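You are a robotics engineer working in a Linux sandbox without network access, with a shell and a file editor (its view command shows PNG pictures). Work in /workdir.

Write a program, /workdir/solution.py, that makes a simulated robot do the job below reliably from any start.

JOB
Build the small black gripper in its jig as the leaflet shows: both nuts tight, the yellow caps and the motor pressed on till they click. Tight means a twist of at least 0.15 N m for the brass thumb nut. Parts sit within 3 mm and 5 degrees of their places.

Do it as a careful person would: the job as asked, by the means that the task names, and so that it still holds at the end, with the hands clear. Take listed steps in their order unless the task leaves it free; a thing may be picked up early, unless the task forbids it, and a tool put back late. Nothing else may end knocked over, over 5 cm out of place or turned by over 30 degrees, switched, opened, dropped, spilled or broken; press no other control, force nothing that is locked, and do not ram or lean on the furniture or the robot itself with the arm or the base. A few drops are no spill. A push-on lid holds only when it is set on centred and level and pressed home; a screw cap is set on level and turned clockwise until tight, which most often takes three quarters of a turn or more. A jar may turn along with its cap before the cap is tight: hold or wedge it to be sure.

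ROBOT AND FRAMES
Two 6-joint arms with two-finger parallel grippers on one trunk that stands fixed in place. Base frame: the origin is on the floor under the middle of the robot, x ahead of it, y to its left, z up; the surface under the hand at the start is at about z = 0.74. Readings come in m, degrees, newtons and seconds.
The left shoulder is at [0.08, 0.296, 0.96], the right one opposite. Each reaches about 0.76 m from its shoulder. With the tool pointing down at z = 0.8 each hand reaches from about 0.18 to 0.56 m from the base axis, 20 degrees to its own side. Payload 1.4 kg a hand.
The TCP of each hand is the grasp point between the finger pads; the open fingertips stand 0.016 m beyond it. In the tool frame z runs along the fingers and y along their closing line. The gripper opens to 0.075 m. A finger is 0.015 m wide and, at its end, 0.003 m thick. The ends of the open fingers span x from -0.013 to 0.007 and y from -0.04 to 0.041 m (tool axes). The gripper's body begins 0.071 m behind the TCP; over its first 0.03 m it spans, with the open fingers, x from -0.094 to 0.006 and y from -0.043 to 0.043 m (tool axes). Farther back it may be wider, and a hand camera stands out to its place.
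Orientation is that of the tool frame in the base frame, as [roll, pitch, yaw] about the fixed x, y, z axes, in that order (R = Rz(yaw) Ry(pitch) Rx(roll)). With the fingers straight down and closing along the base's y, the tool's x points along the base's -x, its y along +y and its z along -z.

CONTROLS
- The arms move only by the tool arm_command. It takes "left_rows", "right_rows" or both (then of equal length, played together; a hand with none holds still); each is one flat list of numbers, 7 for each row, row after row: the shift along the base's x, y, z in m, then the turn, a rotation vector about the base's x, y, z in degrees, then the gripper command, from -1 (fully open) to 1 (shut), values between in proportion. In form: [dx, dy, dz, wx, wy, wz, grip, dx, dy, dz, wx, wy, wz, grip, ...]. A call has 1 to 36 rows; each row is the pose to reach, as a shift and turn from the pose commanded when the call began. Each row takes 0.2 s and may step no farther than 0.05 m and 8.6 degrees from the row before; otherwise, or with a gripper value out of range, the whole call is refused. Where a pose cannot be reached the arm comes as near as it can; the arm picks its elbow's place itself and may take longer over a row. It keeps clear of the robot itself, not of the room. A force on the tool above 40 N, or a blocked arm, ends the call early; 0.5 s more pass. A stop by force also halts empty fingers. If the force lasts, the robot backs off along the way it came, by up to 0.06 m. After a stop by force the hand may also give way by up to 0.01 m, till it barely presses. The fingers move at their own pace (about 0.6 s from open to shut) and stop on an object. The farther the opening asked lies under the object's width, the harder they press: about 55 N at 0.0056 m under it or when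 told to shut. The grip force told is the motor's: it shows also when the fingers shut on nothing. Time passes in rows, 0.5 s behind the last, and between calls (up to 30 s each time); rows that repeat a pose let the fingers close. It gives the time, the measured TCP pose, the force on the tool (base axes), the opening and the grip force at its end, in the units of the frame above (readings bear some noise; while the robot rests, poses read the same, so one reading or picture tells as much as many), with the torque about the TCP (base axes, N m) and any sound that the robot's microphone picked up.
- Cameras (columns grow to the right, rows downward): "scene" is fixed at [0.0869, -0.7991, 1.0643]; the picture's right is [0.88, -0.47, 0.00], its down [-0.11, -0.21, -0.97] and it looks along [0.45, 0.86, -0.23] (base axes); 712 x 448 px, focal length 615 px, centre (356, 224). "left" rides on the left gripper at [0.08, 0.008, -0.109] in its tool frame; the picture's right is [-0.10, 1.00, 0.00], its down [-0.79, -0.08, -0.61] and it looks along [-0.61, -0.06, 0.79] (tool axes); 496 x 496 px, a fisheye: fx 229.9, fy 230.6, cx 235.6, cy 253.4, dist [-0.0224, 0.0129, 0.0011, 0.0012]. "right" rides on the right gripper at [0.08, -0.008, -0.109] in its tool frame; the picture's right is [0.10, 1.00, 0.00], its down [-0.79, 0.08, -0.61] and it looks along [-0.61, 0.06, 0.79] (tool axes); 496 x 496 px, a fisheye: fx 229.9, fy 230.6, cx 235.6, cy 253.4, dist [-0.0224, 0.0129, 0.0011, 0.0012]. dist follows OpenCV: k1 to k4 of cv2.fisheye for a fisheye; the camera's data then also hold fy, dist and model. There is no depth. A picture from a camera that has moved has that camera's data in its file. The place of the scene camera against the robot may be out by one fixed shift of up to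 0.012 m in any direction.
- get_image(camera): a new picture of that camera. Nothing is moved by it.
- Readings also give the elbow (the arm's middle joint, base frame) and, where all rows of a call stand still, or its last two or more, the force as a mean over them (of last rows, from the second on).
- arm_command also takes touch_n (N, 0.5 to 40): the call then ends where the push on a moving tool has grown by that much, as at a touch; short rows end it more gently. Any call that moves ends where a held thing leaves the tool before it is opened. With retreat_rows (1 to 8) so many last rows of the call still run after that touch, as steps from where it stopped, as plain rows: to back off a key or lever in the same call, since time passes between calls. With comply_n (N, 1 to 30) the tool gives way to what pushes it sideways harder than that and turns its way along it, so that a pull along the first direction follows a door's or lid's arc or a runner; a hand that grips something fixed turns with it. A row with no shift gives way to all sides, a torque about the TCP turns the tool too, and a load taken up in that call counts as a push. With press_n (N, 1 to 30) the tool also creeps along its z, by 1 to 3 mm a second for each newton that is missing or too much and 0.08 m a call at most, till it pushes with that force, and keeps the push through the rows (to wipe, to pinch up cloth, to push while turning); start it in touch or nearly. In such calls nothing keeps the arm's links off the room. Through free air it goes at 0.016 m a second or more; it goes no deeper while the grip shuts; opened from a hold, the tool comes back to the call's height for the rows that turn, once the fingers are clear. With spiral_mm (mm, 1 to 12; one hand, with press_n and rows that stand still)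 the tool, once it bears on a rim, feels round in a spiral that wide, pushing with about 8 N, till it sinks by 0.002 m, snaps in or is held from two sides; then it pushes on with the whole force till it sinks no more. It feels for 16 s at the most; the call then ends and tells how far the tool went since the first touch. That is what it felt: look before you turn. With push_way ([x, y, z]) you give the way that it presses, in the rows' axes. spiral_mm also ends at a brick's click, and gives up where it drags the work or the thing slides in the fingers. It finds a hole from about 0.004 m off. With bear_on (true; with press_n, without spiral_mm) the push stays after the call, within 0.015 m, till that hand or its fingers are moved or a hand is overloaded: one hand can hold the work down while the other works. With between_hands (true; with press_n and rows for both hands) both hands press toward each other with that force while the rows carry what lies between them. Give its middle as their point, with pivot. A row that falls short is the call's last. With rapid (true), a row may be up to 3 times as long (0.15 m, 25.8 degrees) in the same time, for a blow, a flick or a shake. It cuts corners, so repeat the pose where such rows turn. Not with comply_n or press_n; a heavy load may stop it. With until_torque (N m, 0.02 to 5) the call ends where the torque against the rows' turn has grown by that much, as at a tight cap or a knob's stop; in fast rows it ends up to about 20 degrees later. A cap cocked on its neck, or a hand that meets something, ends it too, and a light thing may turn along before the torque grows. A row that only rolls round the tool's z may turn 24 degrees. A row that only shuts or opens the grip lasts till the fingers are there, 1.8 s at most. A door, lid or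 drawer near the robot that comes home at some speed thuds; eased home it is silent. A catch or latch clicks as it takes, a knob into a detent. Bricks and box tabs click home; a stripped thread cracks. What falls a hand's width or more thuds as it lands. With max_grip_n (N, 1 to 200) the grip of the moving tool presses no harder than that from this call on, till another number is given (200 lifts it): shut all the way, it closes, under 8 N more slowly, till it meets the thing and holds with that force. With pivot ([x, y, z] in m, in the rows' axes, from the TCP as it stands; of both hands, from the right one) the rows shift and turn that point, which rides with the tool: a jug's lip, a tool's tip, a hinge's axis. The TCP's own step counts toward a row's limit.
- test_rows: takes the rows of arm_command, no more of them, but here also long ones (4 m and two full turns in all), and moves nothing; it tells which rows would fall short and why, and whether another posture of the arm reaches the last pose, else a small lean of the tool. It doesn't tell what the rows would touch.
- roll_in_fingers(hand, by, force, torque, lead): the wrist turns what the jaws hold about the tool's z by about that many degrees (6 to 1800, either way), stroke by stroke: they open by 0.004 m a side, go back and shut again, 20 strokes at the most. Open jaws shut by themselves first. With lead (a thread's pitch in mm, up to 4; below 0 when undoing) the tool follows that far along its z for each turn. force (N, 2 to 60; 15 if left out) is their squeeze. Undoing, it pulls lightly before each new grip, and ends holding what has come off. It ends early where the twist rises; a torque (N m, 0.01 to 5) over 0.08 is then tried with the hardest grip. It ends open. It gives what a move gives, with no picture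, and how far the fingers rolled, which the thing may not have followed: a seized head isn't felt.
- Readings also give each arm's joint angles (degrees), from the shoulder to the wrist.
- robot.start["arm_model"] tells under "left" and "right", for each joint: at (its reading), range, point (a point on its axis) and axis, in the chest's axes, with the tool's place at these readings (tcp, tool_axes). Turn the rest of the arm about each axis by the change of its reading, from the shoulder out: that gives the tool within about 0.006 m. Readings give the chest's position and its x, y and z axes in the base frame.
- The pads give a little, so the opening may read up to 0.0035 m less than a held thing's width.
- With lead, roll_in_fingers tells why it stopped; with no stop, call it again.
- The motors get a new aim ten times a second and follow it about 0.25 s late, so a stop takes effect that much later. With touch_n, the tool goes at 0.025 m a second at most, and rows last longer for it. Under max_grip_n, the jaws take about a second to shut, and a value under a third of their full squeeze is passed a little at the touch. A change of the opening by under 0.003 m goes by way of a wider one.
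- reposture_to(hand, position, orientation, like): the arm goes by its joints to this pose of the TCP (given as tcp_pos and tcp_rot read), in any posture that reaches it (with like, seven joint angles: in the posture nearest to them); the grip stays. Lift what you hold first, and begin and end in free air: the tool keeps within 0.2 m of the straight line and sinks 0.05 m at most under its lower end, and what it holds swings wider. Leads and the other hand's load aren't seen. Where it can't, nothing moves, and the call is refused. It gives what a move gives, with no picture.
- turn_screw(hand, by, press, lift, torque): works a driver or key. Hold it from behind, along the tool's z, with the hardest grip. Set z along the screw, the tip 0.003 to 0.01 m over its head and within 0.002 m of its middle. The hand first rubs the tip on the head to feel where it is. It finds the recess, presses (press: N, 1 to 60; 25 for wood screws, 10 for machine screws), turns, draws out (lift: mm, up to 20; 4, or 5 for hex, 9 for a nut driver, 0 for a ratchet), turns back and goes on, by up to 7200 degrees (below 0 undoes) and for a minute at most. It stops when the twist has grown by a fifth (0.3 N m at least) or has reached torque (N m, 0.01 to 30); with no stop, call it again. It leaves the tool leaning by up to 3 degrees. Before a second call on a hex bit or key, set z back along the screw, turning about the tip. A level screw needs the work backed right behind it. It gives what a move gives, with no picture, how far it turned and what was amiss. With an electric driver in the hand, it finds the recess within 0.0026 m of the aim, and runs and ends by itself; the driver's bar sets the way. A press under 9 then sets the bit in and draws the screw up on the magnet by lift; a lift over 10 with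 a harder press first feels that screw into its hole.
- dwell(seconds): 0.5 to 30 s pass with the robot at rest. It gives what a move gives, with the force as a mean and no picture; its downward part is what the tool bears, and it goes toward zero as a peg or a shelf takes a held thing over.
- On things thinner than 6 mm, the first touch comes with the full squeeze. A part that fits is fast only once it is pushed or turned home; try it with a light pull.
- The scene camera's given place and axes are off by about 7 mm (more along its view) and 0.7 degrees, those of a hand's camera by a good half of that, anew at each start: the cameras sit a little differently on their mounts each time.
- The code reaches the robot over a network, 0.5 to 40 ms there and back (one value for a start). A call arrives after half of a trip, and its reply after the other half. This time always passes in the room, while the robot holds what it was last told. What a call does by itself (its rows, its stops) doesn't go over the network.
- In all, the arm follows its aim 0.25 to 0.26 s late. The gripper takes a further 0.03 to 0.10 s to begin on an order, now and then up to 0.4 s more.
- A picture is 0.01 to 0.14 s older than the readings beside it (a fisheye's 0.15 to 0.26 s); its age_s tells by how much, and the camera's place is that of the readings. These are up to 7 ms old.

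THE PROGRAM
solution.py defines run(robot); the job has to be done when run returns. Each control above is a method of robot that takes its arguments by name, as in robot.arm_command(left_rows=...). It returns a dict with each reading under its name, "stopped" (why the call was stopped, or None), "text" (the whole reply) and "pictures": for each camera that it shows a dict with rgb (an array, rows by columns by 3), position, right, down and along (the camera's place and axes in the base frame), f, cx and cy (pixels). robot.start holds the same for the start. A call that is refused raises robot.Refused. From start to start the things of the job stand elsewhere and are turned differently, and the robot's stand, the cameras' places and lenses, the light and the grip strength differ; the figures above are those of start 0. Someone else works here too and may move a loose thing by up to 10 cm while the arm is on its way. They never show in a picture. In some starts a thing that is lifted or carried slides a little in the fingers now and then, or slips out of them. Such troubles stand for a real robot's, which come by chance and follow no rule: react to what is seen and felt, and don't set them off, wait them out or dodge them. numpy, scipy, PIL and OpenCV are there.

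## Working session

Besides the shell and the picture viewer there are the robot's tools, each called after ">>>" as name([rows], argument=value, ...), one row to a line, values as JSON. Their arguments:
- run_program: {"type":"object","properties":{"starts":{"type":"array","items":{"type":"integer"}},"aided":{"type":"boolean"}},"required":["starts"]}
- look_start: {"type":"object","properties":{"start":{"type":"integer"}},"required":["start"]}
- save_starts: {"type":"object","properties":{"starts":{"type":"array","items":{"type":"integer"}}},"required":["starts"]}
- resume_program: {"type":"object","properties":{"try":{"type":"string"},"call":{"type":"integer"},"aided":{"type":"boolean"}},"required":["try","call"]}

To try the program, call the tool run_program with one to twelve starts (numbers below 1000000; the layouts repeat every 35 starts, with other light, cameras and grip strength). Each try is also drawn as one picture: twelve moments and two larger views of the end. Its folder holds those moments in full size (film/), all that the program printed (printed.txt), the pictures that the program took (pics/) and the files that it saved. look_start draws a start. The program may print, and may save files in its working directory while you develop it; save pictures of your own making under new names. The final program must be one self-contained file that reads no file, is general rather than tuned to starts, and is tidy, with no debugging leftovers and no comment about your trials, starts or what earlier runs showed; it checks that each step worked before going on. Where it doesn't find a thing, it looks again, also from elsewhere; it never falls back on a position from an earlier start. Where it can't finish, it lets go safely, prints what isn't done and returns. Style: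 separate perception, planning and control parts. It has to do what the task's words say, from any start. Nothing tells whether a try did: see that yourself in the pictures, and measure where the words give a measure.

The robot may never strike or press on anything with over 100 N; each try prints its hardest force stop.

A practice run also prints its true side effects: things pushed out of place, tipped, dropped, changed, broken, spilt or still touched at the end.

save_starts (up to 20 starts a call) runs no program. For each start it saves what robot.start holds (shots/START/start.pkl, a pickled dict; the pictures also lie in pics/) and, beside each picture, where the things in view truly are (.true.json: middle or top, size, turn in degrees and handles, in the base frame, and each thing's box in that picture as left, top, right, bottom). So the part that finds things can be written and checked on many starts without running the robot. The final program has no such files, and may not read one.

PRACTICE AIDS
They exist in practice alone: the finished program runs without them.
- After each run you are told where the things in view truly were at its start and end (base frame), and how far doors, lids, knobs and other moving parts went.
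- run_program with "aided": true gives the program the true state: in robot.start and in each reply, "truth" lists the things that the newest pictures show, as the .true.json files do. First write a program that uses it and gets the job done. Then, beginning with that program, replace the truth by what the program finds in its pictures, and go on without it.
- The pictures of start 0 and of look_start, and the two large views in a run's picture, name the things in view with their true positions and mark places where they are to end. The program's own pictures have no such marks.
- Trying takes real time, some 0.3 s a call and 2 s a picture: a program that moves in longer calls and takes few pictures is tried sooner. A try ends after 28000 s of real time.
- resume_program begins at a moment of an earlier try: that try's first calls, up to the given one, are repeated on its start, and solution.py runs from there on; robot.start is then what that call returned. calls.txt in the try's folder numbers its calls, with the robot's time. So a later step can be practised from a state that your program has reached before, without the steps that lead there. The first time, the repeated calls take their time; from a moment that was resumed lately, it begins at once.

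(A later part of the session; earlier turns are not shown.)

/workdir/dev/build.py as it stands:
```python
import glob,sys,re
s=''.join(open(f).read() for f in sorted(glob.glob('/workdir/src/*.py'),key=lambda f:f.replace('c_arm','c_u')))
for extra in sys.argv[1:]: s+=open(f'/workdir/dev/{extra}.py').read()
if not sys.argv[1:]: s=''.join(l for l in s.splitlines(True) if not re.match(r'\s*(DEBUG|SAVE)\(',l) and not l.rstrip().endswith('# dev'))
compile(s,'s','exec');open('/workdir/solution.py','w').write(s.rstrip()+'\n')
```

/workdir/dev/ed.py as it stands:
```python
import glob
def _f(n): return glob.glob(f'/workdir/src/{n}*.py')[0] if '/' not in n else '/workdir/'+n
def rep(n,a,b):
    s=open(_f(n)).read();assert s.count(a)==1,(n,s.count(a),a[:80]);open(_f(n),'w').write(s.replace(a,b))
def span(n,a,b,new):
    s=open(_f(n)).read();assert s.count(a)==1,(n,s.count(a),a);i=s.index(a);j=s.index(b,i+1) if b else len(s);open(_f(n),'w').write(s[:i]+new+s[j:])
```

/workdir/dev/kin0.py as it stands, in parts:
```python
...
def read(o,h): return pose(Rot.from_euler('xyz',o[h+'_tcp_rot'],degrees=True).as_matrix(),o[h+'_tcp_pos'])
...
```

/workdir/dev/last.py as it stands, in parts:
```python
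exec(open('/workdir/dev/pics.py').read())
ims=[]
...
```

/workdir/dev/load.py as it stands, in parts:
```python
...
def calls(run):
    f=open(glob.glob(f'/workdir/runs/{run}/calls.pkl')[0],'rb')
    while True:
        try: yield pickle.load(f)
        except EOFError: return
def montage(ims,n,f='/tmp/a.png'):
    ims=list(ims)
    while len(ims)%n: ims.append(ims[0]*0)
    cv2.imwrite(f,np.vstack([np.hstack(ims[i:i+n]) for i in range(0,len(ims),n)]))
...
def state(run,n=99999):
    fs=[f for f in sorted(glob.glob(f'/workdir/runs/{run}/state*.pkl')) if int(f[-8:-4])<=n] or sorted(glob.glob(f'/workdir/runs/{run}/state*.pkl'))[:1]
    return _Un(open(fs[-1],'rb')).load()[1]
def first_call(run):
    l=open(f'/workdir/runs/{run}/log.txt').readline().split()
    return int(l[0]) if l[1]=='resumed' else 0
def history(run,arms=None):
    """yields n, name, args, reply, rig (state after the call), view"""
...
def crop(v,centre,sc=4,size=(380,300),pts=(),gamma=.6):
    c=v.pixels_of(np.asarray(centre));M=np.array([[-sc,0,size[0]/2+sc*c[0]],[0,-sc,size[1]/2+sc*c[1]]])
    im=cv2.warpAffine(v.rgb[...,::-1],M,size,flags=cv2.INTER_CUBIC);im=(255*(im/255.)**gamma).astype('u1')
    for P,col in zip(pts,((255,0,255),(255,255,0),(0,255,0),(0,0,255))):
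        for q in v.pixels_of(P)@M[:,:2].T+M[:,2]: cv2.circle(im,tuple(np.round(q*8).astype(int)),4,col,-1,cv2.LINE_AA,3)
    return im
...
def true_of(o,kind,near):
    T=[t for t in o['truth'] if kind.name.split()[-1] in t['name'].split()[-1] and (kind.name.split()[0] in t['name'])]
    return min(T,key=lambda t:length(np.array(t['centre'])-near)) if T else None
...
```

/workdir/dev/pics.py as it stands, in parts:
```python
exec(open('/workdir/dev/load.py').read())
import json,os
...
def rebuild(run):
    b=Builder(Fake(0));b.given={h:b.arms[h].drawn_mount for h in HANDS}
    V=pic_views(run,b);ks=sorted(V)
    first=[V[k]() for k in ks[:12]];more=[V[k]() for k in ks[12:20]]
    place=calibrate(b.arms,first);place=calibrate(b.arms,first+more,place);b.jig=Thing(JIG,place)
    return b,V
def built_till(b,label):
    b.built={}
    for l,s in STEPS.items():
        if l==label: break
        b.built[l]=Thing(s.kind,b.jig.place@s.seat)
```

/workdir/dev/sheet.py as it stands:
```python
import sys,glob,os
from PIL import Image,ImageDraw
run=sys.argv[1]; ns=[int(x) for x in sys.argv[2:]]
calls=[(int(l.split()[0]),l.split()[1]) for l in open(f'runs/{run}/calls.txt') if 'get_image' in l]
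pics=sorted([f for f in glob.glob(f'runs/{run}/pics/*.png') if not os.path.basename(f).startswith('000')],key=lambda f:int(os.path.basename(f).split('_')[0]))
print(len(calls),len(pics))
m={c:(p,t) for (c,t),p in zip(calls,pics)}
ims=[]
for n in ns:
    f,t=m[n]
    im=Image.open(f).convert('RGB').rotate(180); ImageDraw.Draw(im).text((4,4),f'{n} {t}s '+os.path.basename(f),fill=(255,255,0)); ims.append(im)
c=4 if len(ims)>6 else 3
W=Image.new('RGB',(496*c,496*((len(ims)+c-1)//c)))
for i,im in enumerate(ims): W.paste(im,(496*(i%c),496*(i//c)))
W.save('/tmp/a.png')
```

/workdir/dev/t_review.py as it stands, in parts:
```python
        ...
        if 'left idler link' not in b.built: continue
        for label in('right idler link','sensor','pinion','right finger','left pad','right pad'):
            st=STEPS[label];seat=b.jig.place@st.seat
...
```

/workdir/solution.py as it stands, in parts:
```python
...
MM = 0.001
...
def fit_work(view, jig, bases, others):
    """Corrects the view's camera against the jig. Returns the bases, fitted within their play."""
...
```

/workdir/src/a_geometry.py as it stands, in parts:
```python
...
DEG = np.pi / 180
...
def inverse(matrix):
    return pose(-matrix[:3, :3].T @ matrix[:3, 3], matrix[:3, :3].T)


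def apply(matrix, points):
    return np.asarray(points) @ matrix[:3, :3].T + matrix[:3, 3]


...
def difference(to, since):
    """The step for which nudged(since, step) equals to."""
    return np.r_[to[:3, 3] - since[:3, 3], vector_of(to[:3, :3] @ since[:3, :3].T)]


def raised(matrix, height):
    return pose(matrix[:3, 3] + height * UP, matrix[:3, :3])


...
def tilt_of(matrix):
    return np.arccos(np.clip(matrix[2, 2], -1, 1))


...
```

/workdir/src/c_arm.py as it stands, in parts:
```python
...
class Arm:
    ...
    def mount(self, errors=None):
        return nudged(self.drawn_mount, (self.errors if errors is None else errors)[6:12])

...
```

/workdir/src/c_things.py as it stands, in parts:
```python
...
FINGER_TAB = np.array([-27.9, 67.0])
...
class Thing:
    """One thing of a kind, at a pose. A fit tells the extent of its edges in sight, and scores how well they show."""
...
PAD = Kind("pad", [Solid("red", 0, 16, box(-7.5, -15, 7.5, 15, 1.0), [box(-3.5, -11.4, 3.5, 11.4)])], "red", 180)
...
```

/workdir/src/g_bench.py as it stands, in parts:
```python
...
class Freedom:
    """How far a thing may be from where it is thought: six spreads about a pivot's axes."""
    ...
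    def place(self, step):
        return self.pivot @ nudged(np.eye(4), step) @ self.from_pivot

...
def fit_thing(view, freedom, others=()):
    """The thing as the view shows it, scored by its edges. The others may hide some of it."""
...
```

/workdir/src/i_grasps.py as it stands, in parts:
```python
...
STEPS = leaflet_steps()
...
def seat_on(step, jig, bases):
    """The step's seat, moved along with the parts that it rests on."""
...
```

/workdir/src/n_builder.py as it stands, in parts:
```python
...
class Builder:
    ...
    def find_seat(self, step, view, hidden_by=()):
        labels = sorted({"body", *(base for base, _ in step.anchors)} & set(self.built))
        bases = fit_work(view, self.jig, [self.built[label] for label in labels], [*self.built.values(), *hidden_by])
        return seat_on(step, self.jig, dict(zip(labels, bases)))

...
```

View /tmp/a.png

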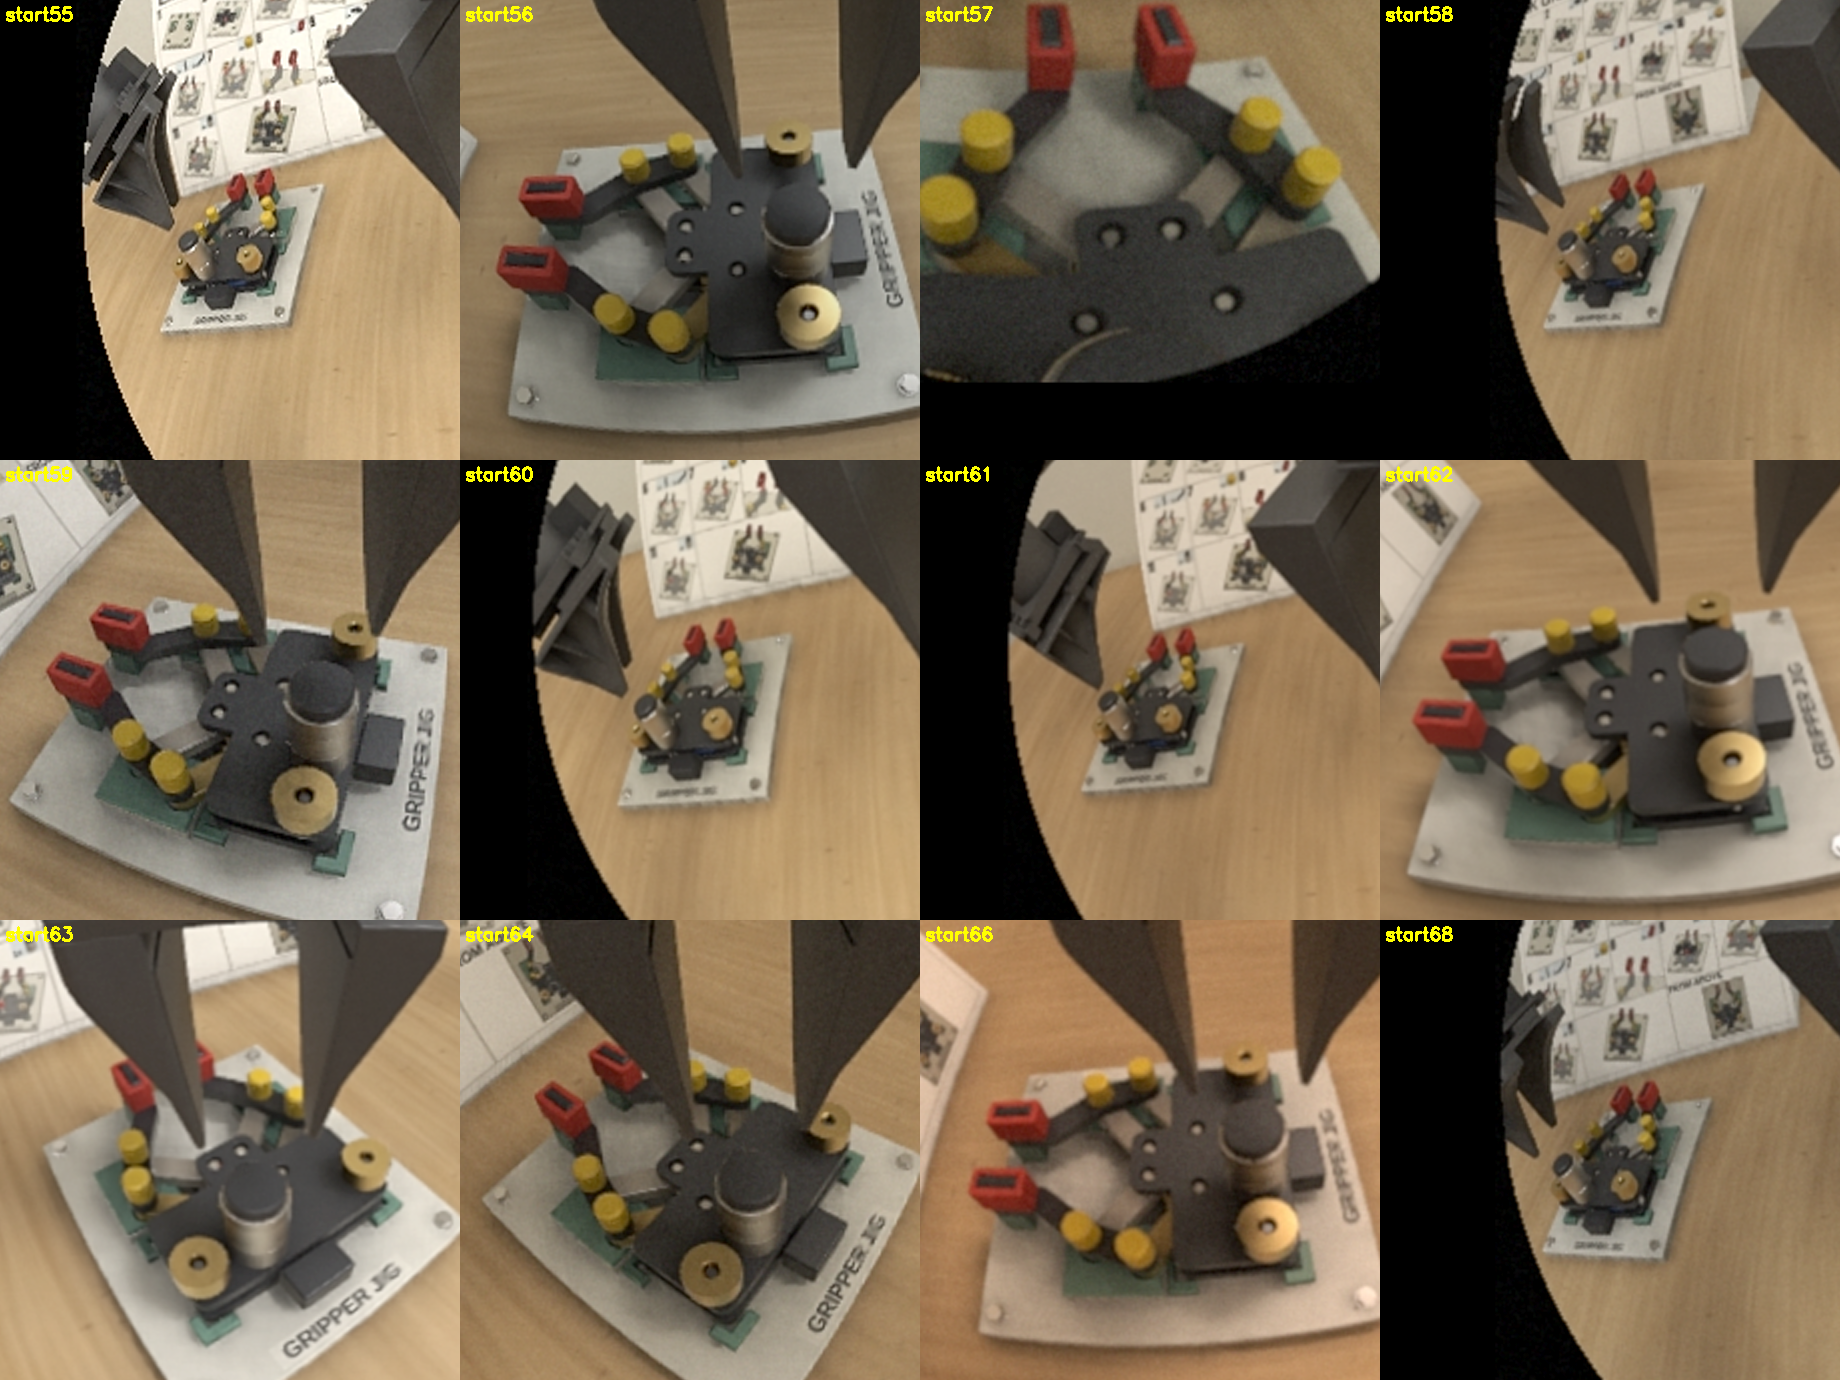

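View /workdir/runs/037_start57/film.png

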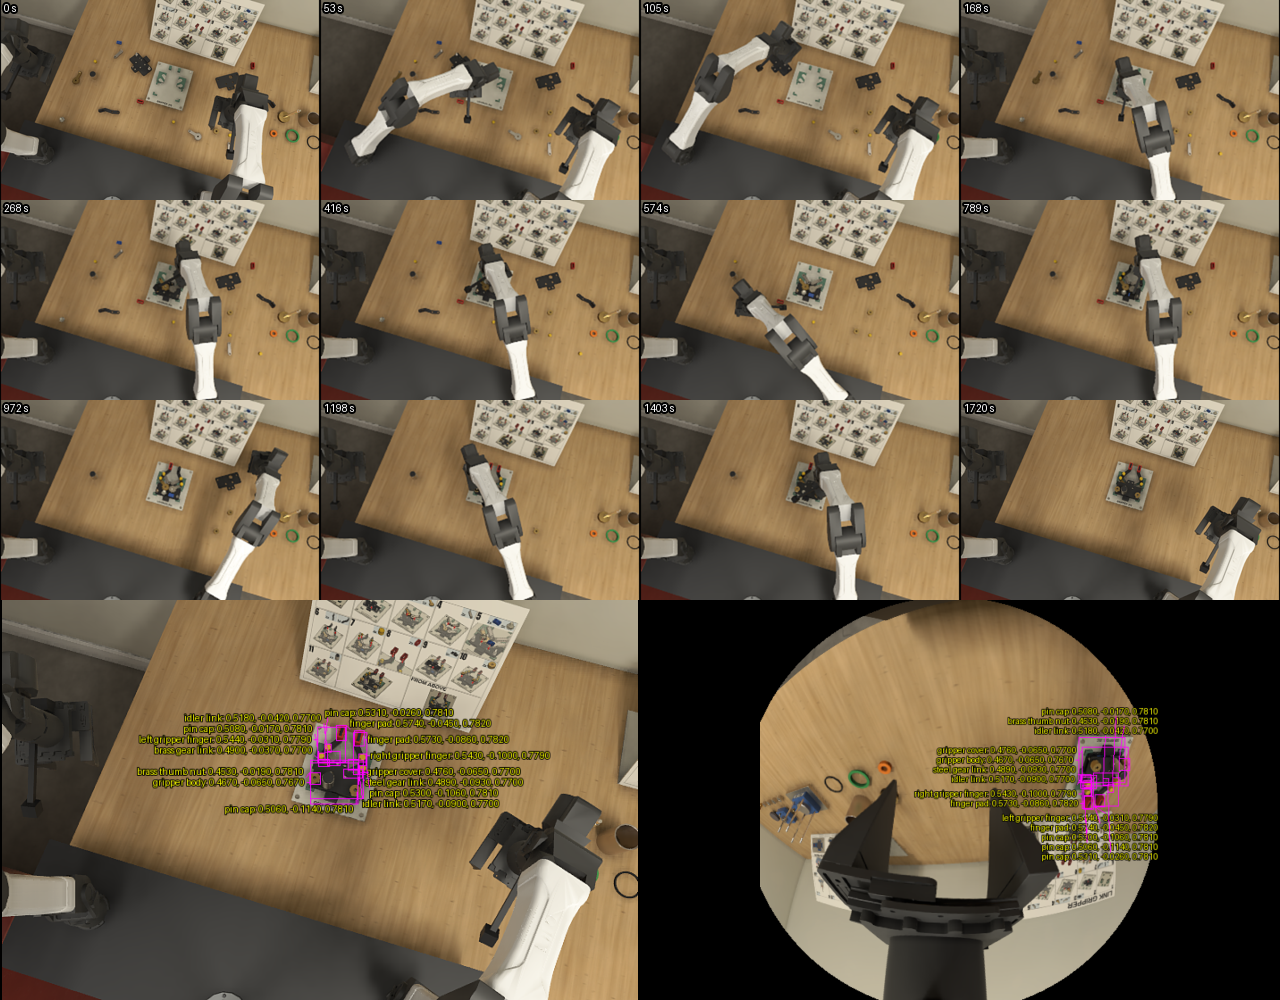

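```bash
cd /workdir && cat > /tmp/t2.py <<'E'
exec(open('/workdir/dev/pics.py').read())
ims=[]
for run,ns in (('037_start62',(579,599,701,823,947,987)),('037_start63',(536,556,660,781,907,937)),('037_start55',(648,668,688,718,777,787))):
    b,V=rebuild(run);built_till(b,'right pad');st=STEPS['right pad']
    for n in ns:
        v=V[n](.015);seat=b.find_seat(st,v,[Thing(PAD,raised(b.jig.place@st.seat,.027))])
        tool=v.camera@inverse(v.arm.mount())
        t=fit_thing(v,Freedom(Thing(PAD,raised(seat,.027)),np.array([3,2,2,2,3,3])*U),[])
        print(run,n,v.arm.hand,'tilt %.0f'%(180-tilt_of(tool)/DEG),'seat',(difference(seat,b.jig.place@st.seat)/U)[[0,1,5]],'pad',difference(t.place,seat)/U,'%.2f'%t.score)
        im=crop(v,apply(seat,(0,0,.02)),4,(320,420),gamma=.6);cv2.putText(im,f'{run[9:]} {n}',(5,20),0,.6,(0,255,255),2);ims.append(im)
montage(ims,6)
E
python /tmp/t2.py
```

```text
037_start62 579 right tilt 37 seat [-0.2  -0.77  0.  ] pad [-0.09 -2.68 25.89 -0.65  0.09 -0.12] 0.50
037_start62 599 right tilt 36 seat [ 0.54 -2.66  0.  ] pad [-2.24 -0.23 23.88 -0.7   0.87 -0.06] 0.52
037_start62 701 right tilt 41 seat [ 1.54 -3.14  0.  ] pad [-0.92 -0.3  23.14 -0.17  0.47  1.14] 0.63
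037_start62 823 right tilt 37 seat [ 1.25 -3.21  0.  ] pad [-0.68 -1.29 25.45 -0.11  0.79  0.34] 0.51
037_start62 947 right tilt 41 seat [ 2.   -3.93  0.  ] pad [ 0.57 -1.05 22.33 -0.54 -0.02  0.38] 0.56
037_start62 987 right tilt 41 seat [ 1.19 -1.89  0.  ] pad [-4.31  0.11 19.68 -1.   -3.25  1.07] 0.22
037_start63 536 right tilt 36 seat [-0.49 -0.46  0.  ] pad [-2.52 -0.01 23.9   0.93  0.7  -0.04] 0.52
037_start63 556 right tilt 37 seat [ 0.77 -3.26  0.  ] pad [-0.95  1.14 27.35  0.36  0.33 -0.24] 0.48
037_start63 660 right tilt 40 seat [ 1.78 -3.52  0.  ] pad [ 1.97  2.77 25.87  0.42 -0.56 -1.23] 0.60
037_start63 781 right tilt 34 seat [ 2.14 -3.43  0.  ] pad [-3.18  1.53 21.23 -1.41  0.18 -0.05] 0.54
037_start63 907 right tilt 40 seat [ 2.28 -4.09  0.  ] pad [ 0.74  2.95 27.04 -1.54 -0.65 -1.82] 0.56
037_start63 937 right tilt 40 seat [-0.27 -0.35  0.  ] pad [ 0.55 -0.11 27.72  1.45  1.33 -0.28] 0.17
037_start55 648 right tilt 35 seat [-0.83  0.25  0.  ] pad [-0.76 -3.17 25.02 -0.09  0.32 -1.59] 0.63
037_start55 668 right tilt 36 seat [ 0.83 -1.66  0.  ] pad [-0.64  1.16 28.41 -0.27 -0.09 -1.58] 0.65
037_start55 688 right tilt 36 seat [ 0.64 -2.84  0.  ] pad [-2.99 -2.36 24.99  0.22  0.32 -0.97] 0.63
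037_start55 718 right tilt 36 seat [ 1.21 -2.67  0.  ] pad [-1.75  0.68 26.42  0.72 -0.4  -2.69] 0.63
037_start55 777 right tilt 39 seat [ 1.65 -2.72  0.  ] pad [ 1.21 -0.25 26.41 -0.07 -0.82 -1.17] 0.67
037_start55 787 right tilt 39 seat [ 0.64 -3.03  0.  ] pad [ 4.84 -0.12 26.86  0.27 -0.78 -0.09] 0.66
```

View /tmp/a.png

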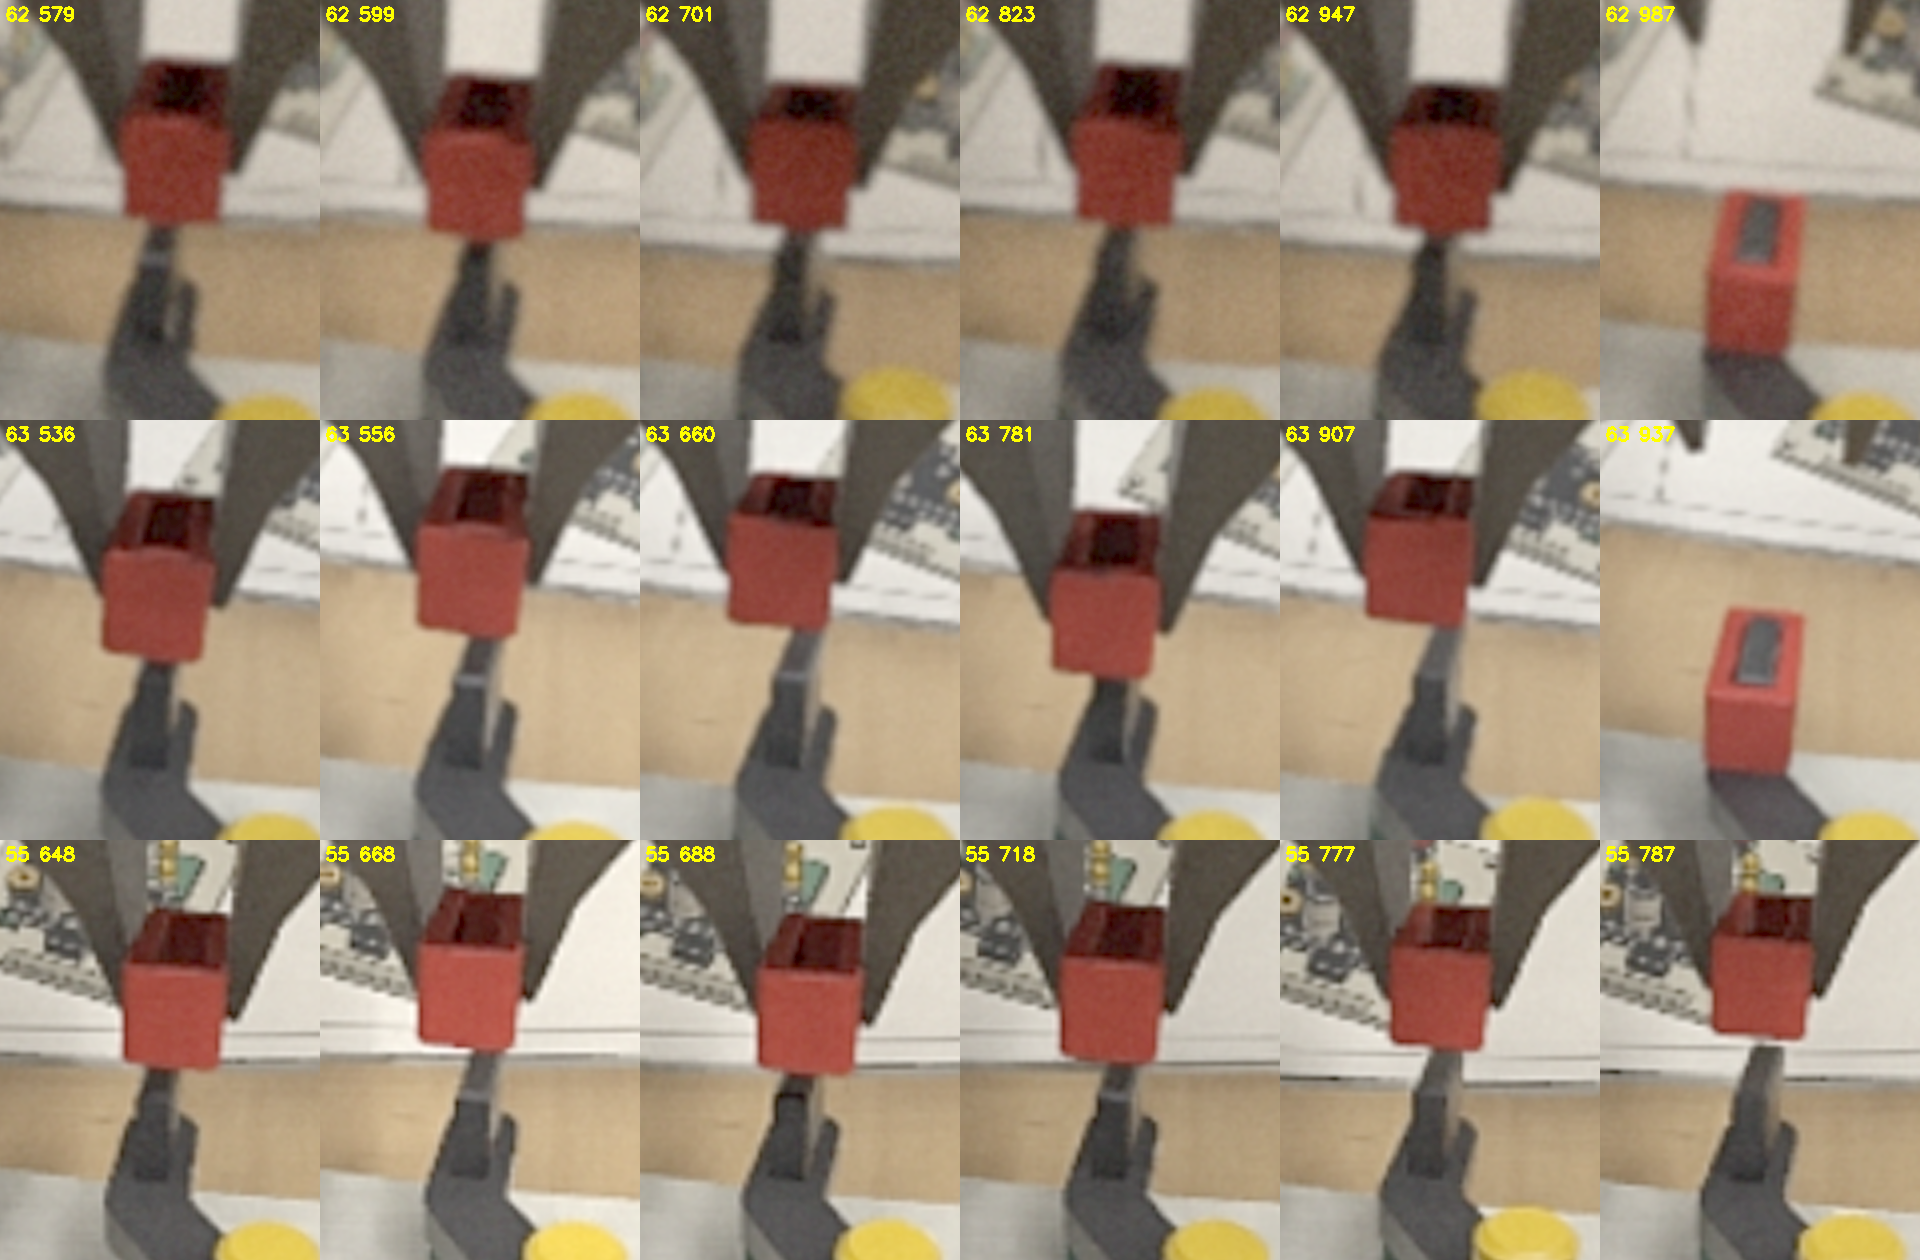

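```bash
cd /workdir && ls runs/*/calls.pkl | cut -d/ -f2 | tr '\n' ' '; cat dev/pads.py | head -30; grep -n "pad\", PAD" -A1 old/*/i_grasps.py runs/0{1,2}*/solution.py 2>/dev/null | grep "Step(" | awk -F'Step' '{print $2}' | uniq -c; cat > /tmp/t3.py <<'E'
exec(open('/workdir/dev/load.py').read())
import os,re
def DEBUG(*a,**k): pass
R=[]
for f in sorted(glob.glob('/workdir/runs/0[23]*/calls.pkl')):
    run=f.split('/')[3]
    if not os.path.exists(f'/workdir/runs/{run}/log.txt'): continue
    ns={};lab=''
    for l in open(f'/workdir/runs/{run}/log.txt'):
        if ' == ' in l: lab=' '.join(l.split()[2:4])
        if lab.endswith(' pad') and ' watch ' in l and 'TRUE' in l: ns[int(l.split()[0])]=lab
    if not ns: continue
    try:
        for n,name,k,o,rig,v in history(run):
            if n>max(ns): break
            if n in ns and v is not None:
                b=state(run,n);st=STEPS[ns[n]];fl=st.anchors[0][0]
                if fl not in b.built: continue
                t=true_of(o,b.built[fl].kind,b.built[fl].middle)
                if t is None: continue
                bases=fit_work(v,b.jig,[b.built['body'],b.built[fl]],[*b.built.values(),Thing(PAD,raised(b.jig.place@st.seat,.027))])
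                seat=seat_on(st,b.jig,{fl:bases[1]})
                R.append((run,n,ns[n],difference(seat,b.jig.place@st.seat)[1]/MM,difference(bases[1].place,b.built[fl].place)[5]/DEG,t['yaw']+90))
    except Exception as e: print(run,repr(e)[:80])
A=np.array([r[3:] for r in R]);print(len(A),np.corrcoef(A.T),np.polyfit(A[:,1],A[:,2],1),A.std(0),(A[:,1]-A[:,2]).std())
for y in np.unique(A[:,2]): m=A[:,2]==y;print(y,m.sum(),A[m,:2].mean(0),A[m,:2].std(0))
E
timeout 500 python /tmp/t3.py
```

```text
010_start0 011_start0 011_start36 011_start41 011_start50 011_start52 019_start41 020_start41 021_start41 022_start41 023_start41 024_start0 024_start36 024_start37 024_start38 024_start39 024_start42 024_start43 024_start47 024_start50 024_start51 024_start52 024_start54 025_start36 026_start73 026_start74 026_start75 026_start76 026_start78 026_start79 026_start80 026_start81 026_start83 026_start84 026_start85 026_start88 027_start80 028_start70 028_start71 028_start72 028_start77 028_start78 028_start80 028_start82 028_start83 028_start86 028_start87 028_start88 028_start89 029_start87 030_start87 031_start78 032_start118 032_start121 032_start122 032_start30 032_start31 032_start32 032_start33 032_start34 033_start32 034_start140 034_start141 034_start143 034_start146 034_start149 034_start151 034_start153 034_start154 034_start156 034_start159 034_start65 034_start67 035_start100 035_start101 035_start102 035_start103 035_start104 035_start115 035_start176 035_start178 035_start181 035_start184 035_start188 035_start194 import re,glob,numpy as np,sys
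def vecs(l): return [np.array(v.split(),float) for v in re.findall(r'\[([-0-9. ]+)\]',l)]
rows=[]
for f in sorted(glob.glob('/workdir/runs/0[23]*/log.txt')):
    run=f.split('/')[3]
    if run<'025': continue
    cur=None
    for l in open(f):
        w=l.split()
        if len(w)<2: continue
        if w[1]=='==':
            cur=dict(run=run,n=w[0],lab=' '.join(w[2:-5]),hand=w[-5],width=w[-4],tilt=w[-3],pecks=[],watch=[],held=[]) if w[-2]=='True' and sys.argv[1] in l else None
            if cur: rows.append(cur)
        elif cur:
            if w[1]=='shut' and len(vecs(l))>1: cur['kin'],cur['pick']=vecs(l)[:2]
            if w[1]=='watch': cur['watch'].append(vecs(l))
            if w[1]=='held': cur['held'].append(vecs(l))
            if w[1]=='peck': cur['pecks'].append(vecs(l))
            if w[1]=='seated' and 'seated' not in cur: cur['seated']=vecs(l)[0]
for r in sorted(rows,key=lambda r:(r['width'],float(r['tilt']))):
    if r['pecks'] and 'kin' in r and r['held']:
        P=r['pecks'];W=r['watch']
        print(r['run'][:3],r['run'][9:].ljust(3),r['lab'][0],r['hand'][0],r['width'][:2],r['tilt'][:2],'n=%2d'%len(P),'kin %5.1f pick %5.1f watch %5.1f free %5.1f pitch %4.1f'%(r['kin'][0],r['pick'][0],W[-1][0][0],r['held'][-1][1][0],W[-1][0][4]),'first',P[0][1],'last',P[-1][1] if len(P)>1 else '')
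      8 (f"{side} pad", PAD, (knuckle + FINGER_TAB) * flip, 23.3, 0, 18, [(f"{side} finger", (knuckle + FINGER_TAB) * flip)])
      1 (f"{side} pad", PAD, (knuckle + FINGER_TAB) * flip, 22, 0, 18, [(f"{side} finger", (knuckle + FINGER_TAB) * flip)])
      1 ("left pad", PAD, (knuckle + FINGER_TAB) * left, 22, 0, 18),
      1 ("right pad", PAD, knuckle + FINGER_TAB, 22, 0, 18),
      1 ("cover", COVER, (0, 0), 16, 0, 18),
      5 (f"{side} pad", PAD, (knuckle + FINGER_TAB) * flip, 22, 0, 18, [(f"{side} finger", (knuckle + FINGER_TAB) * flip)])
     44 (f"{side} pad", PAD, (knuckle + FINGER_TAB) * flip, 23.3, 0, 18, [(f"{side} finger", (knuckle + FINGER_TAB) * flip)])
146 [[1.   0.98 0.92]
 [0.98 1.   0.95]
 [0.92 0.95 1.  ]] [0.92 0.05] [1.44 1.47 1.42] 0.47782799061566045
-4.0 9 [-3.51 -3.73] [0.46 0.59]
-3.0 4 [-3.36 -3.36] [0.44 0.26]
-2.0 2 [-1.75 -1.94] [0.01 0.04]
-1.0 27 [-1.37 -1.19] [0.49 0.44]
0.0 52 [-0.14 -0.04] [0.54 0.5 ]
1.0 42 [0.87 0.97] [0.56 0.44]
2.0 10 [1.65 1.82] [0.6  0.35]
```

```bash
cd /workdir && cat > /tmp/e.py <<'E'
exec(open('dev/ed.py').read())
rep('i_','''23.3, 0, 18, [(f"{side} finger", (knuckle + FINGER_TAB) * flip)])
''','''23.3, 0, 18,
                   [(f"{side} finger", (knuckle + FINGER_TAB + (0, end)) * flip) for end in (-11, 11)])
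''')
E
python /tmp/e.py && python dev/build.py && python dev/lint.py; diff -r src old/src_037; python /tmp/t2.py | cut -c1-70 | head -8; cat src/c_arm.py src/j_routes.py; python - <<'E'
for r,a,b in ((57,230,400),):
    L=[l.split() for l in open(f'/workdir/runs/037_start{r}/calls.txt')]
    print(r,[(int(l[0]),round(float(l[1]))) for l in L if l[3]=='get_image' and a<int(l[0])<b])
E
```

```text
diff -r src/i_grasps.py old/src_037/i_grasps.py
33,34c33
<     steps += [Step(f"{side} pad", PAD, (knuckle + FINGER_TAB) * flip, 23.3, 0, 18,
<                    [(f"{side} finger", (knuckle + FINGER_TAB + (0, end)) * flip) for end in (-11, 11)])
---
>     steps += [Step(f"{side} pad", PAD, (knuckle + FINGER_TAB) * flip, 23.3, 0, 18, [(f"{side} finger", (knuckle + FINGER_TAB) * flip)])
037_start62 579 right tilt 37 seat [-0.2  -0.77 -0.68] pad [-0.05 -2.5
037_start62 599 right tilt 36 seat [ 0.54 -2.66 -2.74] pad [-1.77 -0.2
037_start62 701 right tilt 41 seat [ 1.54 -3.14 -3.45] pad [-1.04 -0.6
037_start62 823 right tilt 37 seat [ 1.25 -3.21 -3.01] pad [-0.72 -1.4
037_start62 947 right tilt 41 seat [ 2.   -3.93 -3.93] pad [ 0.9  -1.4
037_start62 987 right tilt 41 seat [ 1.19 -1.89 -1.97] pad [-3.8  -0.0
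037_start63 536 right tilt 36 seat [-0.49 -0.46 -0.71] pad [-2.73 -0.0
037_start63 556 right tilt 37 seat [ 0.77 -3.26 -3.6 ] pad [-0.78  0.9
SHOULDER_OUT, UPPER_ARM, WRIST, CAMERA_SIZE = 0.02, 0.264, 0.074, 0.028
FOREARM, FLANGE = np.array([-0.06, 0, 0.245]), np.array([0.044, 0, 0.1663])
JOINT_STIFFNESS = np.array([80, 80, 80, 10, 10, 10])
JOINT_RANGES = np.array([(-140, 140), (-85, 115), (20, 170), (-86, 86), (-86, 86), (-116, 116)]) * DEG


def tool_rotation(heading, tilt, roll=0.0):
    """The fingers point down, leaning by tilt towards the heading; the camera trails behind."""
    return rot_z(heading) @ rot_x(roll) @ rot_y(np.pi - tilt)


class Arm:
    """The kinematics of one arm, with the errors of its joints and of its camera's mount.

    The errors are: six joint offsets, six for the mount, the sag of three joints under the
    arm's weight, the lean of its stand, and the play of the joints.
    """

    ERROR_SPREAD = np.r_[np.array([0.8, 0.8, 0.8, 3, 3, 3]) * DEG, 4.5 * MM, 3 * MM, 4.5 * MM, [0.4 * DEG] * 3,
                         [0.8 * DEG] * 3, 0.3 * DEG, 1.0 * DEG, np.array([0.12] + [0.05] * 5) * DEG]

    def __init__(self, hand, chest):
        side = OUTWARD[hand]
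        self.hand, self.base = hand, np.asarray(chest) + (0.0603, 0.3 * side, 0)
        self.drawn_mount = pose((0.0802, 0.008 * side, -0.1095),
                                rot_z(5.58 * DEG * side) @ rot_y(-37.76 * DEG) @ rot_z(np.pi / 2))
        self.errors = np.zeros(len(self.ERROR_SPREAD))

    def forward(self, joints):
        """The tool's pose for an arm without errors, which is how the robot reckons."""
        turn, position = rot_z(joints[0]), self.base
        for link, angle in zip(((SHOULDER_OUT, 0, 0), (0, 0, UPPER_ARM), FOREARM), joints[1:4]):
            position, turn = position + turn @ link, turn @ rot_y(angle)
        position, turn = position + turn[:, 2] * WRIST, turn @ rot_x(joints[4]) @ rot_z(joints[5])
        return pose(position + turn @ FLANGE, turn)

    def backward(self, poses):
        """The inverse of forward, for any number of poses; not a number where out of reach."""
        wrist = poses[..., :3, 3] - poses[..., :3, :3] @ FLANGE - self.base
        swing = np.arctan2(wrist[..., 1], wrist[..., 0])
        cos, sin = np.cos(swing)[..., None], np.sin(swing)[..., None]
        ahead, aside = cos * poses[..., 0, :3] + sin * poses[..., 1, :3], cos * poses[..., 1, :3] - sin * poses[..., 0, :3]
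        pitch = np.arctan2(ahead[..., 2], poses[..., 2, 2]) % (2 * np.pi)
        out = length(wrist[..., :2]) - SHOULDER_OUT - WRIST * np.sin(pitch)
        up = wrist[..., 2] - WRIST * np.cos(pitch)
        forearm = length(FOREARM)
        fold = (out ** 2 + up ** 2 - UPPER_ARM ** 2 - forearm ** 2) / (2 * UPPER_ARM * forearm)
        bend = np.arccos(np.where(abs(fold) <= 1, fold, np.nan))
        shoulder = np.arctan2(out, up) - np.arctan2(forearm * np.sin(bend), UPPER_ARM + forearm * np.cos(bend))
        elbow = bend - np.arctan2(FOREARM[0], FOREARM[2])
        return np.stack([swing, shoulder, elbow, pitch - shoulder - elbow, np.arcsin(np.clip(-aside[..., 2], -1, 1)),
                         np.arctan2(aside[..., 0], aside[..., 1])], -1)

    def deviation(self, joints, errors):
        """How far the links stand off what the motors read."""
        levers = np.sin(np.cumsum(joints[..., 1:4], -1) - (0, 0.24, 0)) * (0.75, 0.48, 0.17)
        loads = np.cumsum(levers[..., ::-1], -1)[..., ::-1] * (1, 2, 6)
        deviation = np.zeros(joints.shape) + errors[:6]
        deviation[..., 1:4] += errors[12:15] * (loads - (0.9, 1.0, 0.3))
        return deviation

    def tool(self, joints, trend=0.0, errors=None):
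        """The tool's true pose; trend is the way that each joint last turned."""
        errors = self.errors if errors is None else errors
        return self.lean(errors) @ self.forward(joints + self.deviation(joints, errors) - trend * errors[17:])

    def lean(self, errors):
        return pose(self.base, rot_x(errors[15]) @ rot_y(errors[16])) @ pose(-self.base)

    def mount(self, errors=None):
        return nudged(self.drawn_mount, (self.errors if errors is None else errors)[6:12])

    def joints_for(self, poses):
        """The motor angles that bring the tool truly to the poses."""
        joints = self.backward(inverse(self.lean(self.errors)) @ poses)
        return joints - self.deviation(joints - self.errors[:6], self.errors)

    def camera_places(self, joints):
        """Where the robot reckons the hand's camera to be, for any number of postures."""
        def turned(a, b, joint):
            cos, sin = np.cos(joints[..., joint]), np.sin(joints[..., joint])
            return a * cos - b * sin, a * sin + b * cos

        x, y, z = FLANGE + self.drawn_mount[:3, 3]
        x, y = turned(x, y, 5)
        y, z = turned(y, z, 4)
        for link, joint in (((0, 0, WRIST), 3), (FOREARM, 2), ((0, 0, UPPER_ARM), 1)):
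            z, x = turned(z + link[2], x + link[0], joint)
        return self.base + np.stack([*turned(x + SHOULDER_OUT, y, 0), z], -1)

    def leeway(self, poses):
        """How far the tightest joint stays from its end at the poses; negative if out of reach.

        The room between the hand's camera and the robot's pedestal counts too, 2 mm for a degree.
        """
        joints = self.joints_for(poses)
        room = (abs(self.camera_places(joints)) - (PEDESTAL_FRONT, PEDESTAL_SIDE, TABLE + PEDESTAL_HEIGHT)).max(-1) - CAMERA_SIZE
        from_ends = np.minimum(joints - JOINT_RANGES[:, 0], JOINT_RANGES[:, 1] - joints).min(-1)
        return np.nan_to_num(np.minimum(from_ends, room * DEG / (2 * MM)), nan=-1.0)

    def strain(self, joints, point, forces):
        """How far beyond their angles the soft joints have to aim to push with the forces at the point."""
        riding = apply(inverse(self.tool(joints)), point)
        levers = np.array([apply(self.tool(joints + step), riding) - point for step in np.eye(6) * 1e-4]) * 1e4
        return np.asarray(forces) @ levers.T / JOINT_STIFFNESS

    def bearing(self, point):
        return np.arctan2(point[1] - self.base[1], point[0] - self.base[0])

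    def station(self, bearing, reach, height, tilt):
        """A pose that faces away from the shoulder, at a height above the table."""
        x, y, _ = self.base + rot_z(bearing) @ (reach, 0, 0)
        return pose((x, y, TABLE + height), tool_rotation(bearing, tilt))


# ======================================================================================
# Planning: routes and viewpoints
# ======================================================================================


def rest_pose(arm):
    return arm.station(20 * DEG * OUTWARD[arm.hand], 0.27, 0.215, 12 * DEG)


def survey_poses(arms, variant):
    """Stations from which the two hands, side by side, see the whole table; each variant has others."""
    swing, inward = ((0, 0), (-17, 0.02), (17, 0.02))[variant % 3]
    stations = [(0.27, 40, 12), (0.27, 0, 12), (0.27, -40, 12), (0.46, -30, 20), (0.48, 0, 22), (0.46, 30, 20)]
    return [{hand: arm.station((bearing + swing) * DEG, reach + inward * np.sign(0.4 - reach), 0.215, tilt * DEG)
             for hand, arm in arms.items()} for reach, bearing, tilt in stations]


def search_poses(arm, point):
    """Two stations from which a hand sees the table round the point."""
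    reach = np.clip(length(point[:2] - arm.base[:2]) - 0.02, 0.27, 0.56)
    tilt, height = np.interp(reach, (0.48, 0.56), (20, 32)), np.interp(reach, (0.48, 0.56), (0.18, 0.15))
    return [arm.station(arm.bearing(point) + swing * DEG, reach, height, tilt * DEG) for swing in (-15, 15)]


def close_up_poses(arm, point):
    """Poses from which a hand sees the point from nearby, from either side as far as the arm allows."""
    poses = []
    for side in (-1, 1):
        tools = np.array([pose(point, rot_z(arm.bearing(point) + side * turn * DEG)) @ pose((-back, 0, 0.06), tool_rotation(0, tilt * DEG))
                          for turn, tilt, back in ((65, 12, 0), (45, 22, 0), (35, 35, 0), (25, 45, 0), (22, 48, 0.03), (20, 50, 0.06))])
        poses += list(tools[arm.leeway(tools) > 8 * DEG][:1])
    return poses or search_poses(arm, point)


def calibration_poses(arm, jig):
    """Views of the jig from nearby, with the wrist turned in various ways."""
    side, poses = OUTWARD[arm.hand], []
    offsets = lattice((0.135, 0.03), (0.21, 0.03), (0.02, 0.02)) + (-0.06, 0, 0.12)
    for turn, tilt, roll in ((0, 35, 0), (-45, 22, 15), (-60, 15, -15), (0, 10, 0), (60, 15, 15), (45, 22, -15)):
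        rotation = tool_rotation(arm.bearing(jig.middle) + turn * DEG * side, tilt * DEG, roll * DEG * side)
        tools = np.array([pose(jig.place[:3, 3] + offset, rotation) for offset in offsets])
        tools = tools[arm.leeway(tools) > 4 * DEG]
        if len(tools):
            rays = np.array([apply(inverse(tool @ arm.mount()), jig.middle) for tool in tools])
            poses.append(tools[np.argmin(length(unit(rays) - (0, -0.5, 0.86)) + 2 * length(rays))])
    return poses


def plan_route(arm, terrain, start, goal, points, other_limb):
    """Waypoints on which the points that ride with the tool pass clear of everything, or None."""
    def drawn_back(tool, back, up, aside=0):
        return pose(up * UP - rot_z(arm.bearing(tool[:3, 3])) @ (back, aside, 0)) @ tool

    def gap(tool):
        return other_limb.query(limb_points(arm, tool), distance_upper_bound=0.1)[0].min()

    def clear(corners, margins):
        if arm.leeway(np.array(corners[1:])).min() < 1.5 * DEG:
            return False
        joints = arm.joints_for(np.array(corners))
        path = np.vstack([np.linspace(a, b, int(abs(b - a).max() / DEG) + 2) for a, b in zip(joints, joints[1:])])
        tools = np.array([arm.tool(angles) for angles in path])
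        from_ends = np.minimum(*(abs(path - joints[end]).max(1) for end in (0, -1)))
        sunk = tools.copy()
        sunk[:, 2, 3] -= np.minimum(from_ends * 0.1, 12 * MM)
        return tools[:, 2, 3].min() > tools[[0, -1], 2, 3].min() - 0.02 \
            and (terrain.clearance(sunk, points) >= np.minimum(from_ends // (1.5 * DEG), margins)).all() \
            and all(gap(tool) > least_gap for tool in tools[::4])

    least_gap = min(0.03, 0.8 * gap(start))
    detours = [(0, 0), (0, 0.03), (0.03, 0.06), (0.08, 0.02), (0.08, 0.09), (0.15, 0.15), (0.03, 0.06, 0.07), (0.03, 0.06, -0.07)]
    vias = [[drawn_back(tool, *detour) for tool, detour in zip((start, goal), pair) if any(detour)]
            for pair in sorted(itertools.product(detours, repeat=2), key=lambda pair: np.abs(np.concatenate(pair)).sum())]
    return next((via + [goal] for margins in (3, 1) for via in vias + [[rest_pose(arm)]] if clear([start, *via, goal], margins)), None)


57 [(234, 358), (246, 382), (256, 395), (261, 405), (264, 408), (273, 424), (278, 432), (285, 441), (290, 449), (293, 452), (302, 468), (308, 480), (312, 487), (314, 488), (316, 490), (318, 491), (320, 492), (325, 502), (334, 513), (339, 526), (342, 529), (355, 556), (359, 565), (366, 574), (371, 584), (374, 587), (383, 605), (386, 610), (395, 620)]
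```

```bash
cd /workdir && sed -n 300,326p runs/037_start57/calls.txt | tr '\n' ';'; python dev/sheet.py 037_start57 302 308 312 325 334 339; (timeout 400 python dev/t_fake.py 0 0 035_start102 035_start181 2>&1 | tail -8)
```

```text
300 467.4 s arm_command;301 468.4 s dwell;302 468.5 s get_image;303 472.4 s arm_command;304 473.1 s arm_command;305 476.9 s arm_command;306 478.6 s arm_command;307 479.7 s dwell;308 479.7 s get_image;309 483.0 s arm_command;310 486.2 s arm_command;311 487.2 s dwell;312 487.2 s get_image;313 488.4 s dwell;314 488.4 s get_image;315 489.7 s dwell;316 489.7 s get_image;317 490.9 s dwell;318 491.0 s get_image;319 492.2 s dwell;320 492.2 s get_image;321 495.6 s arm_command;322 497.5 s arm_command;323 500.8 s arm_command;324 501.9 s dwell;325 501.9 s get_image;326 503.9 s arm_command;144 144
035_start102:   left 0.0 55.0 [-25.65 -70.48   0.  ]; near idler link;   right idler link right 5.8 50.0 False 11.4; <idler link t50 e38,102>> sim 1054 cpu 10
035_start181: <steel gear link t50 e98,53> <idler link t50 e148,51> <pad t50 e149,52> sim 1103 cpu 7
```

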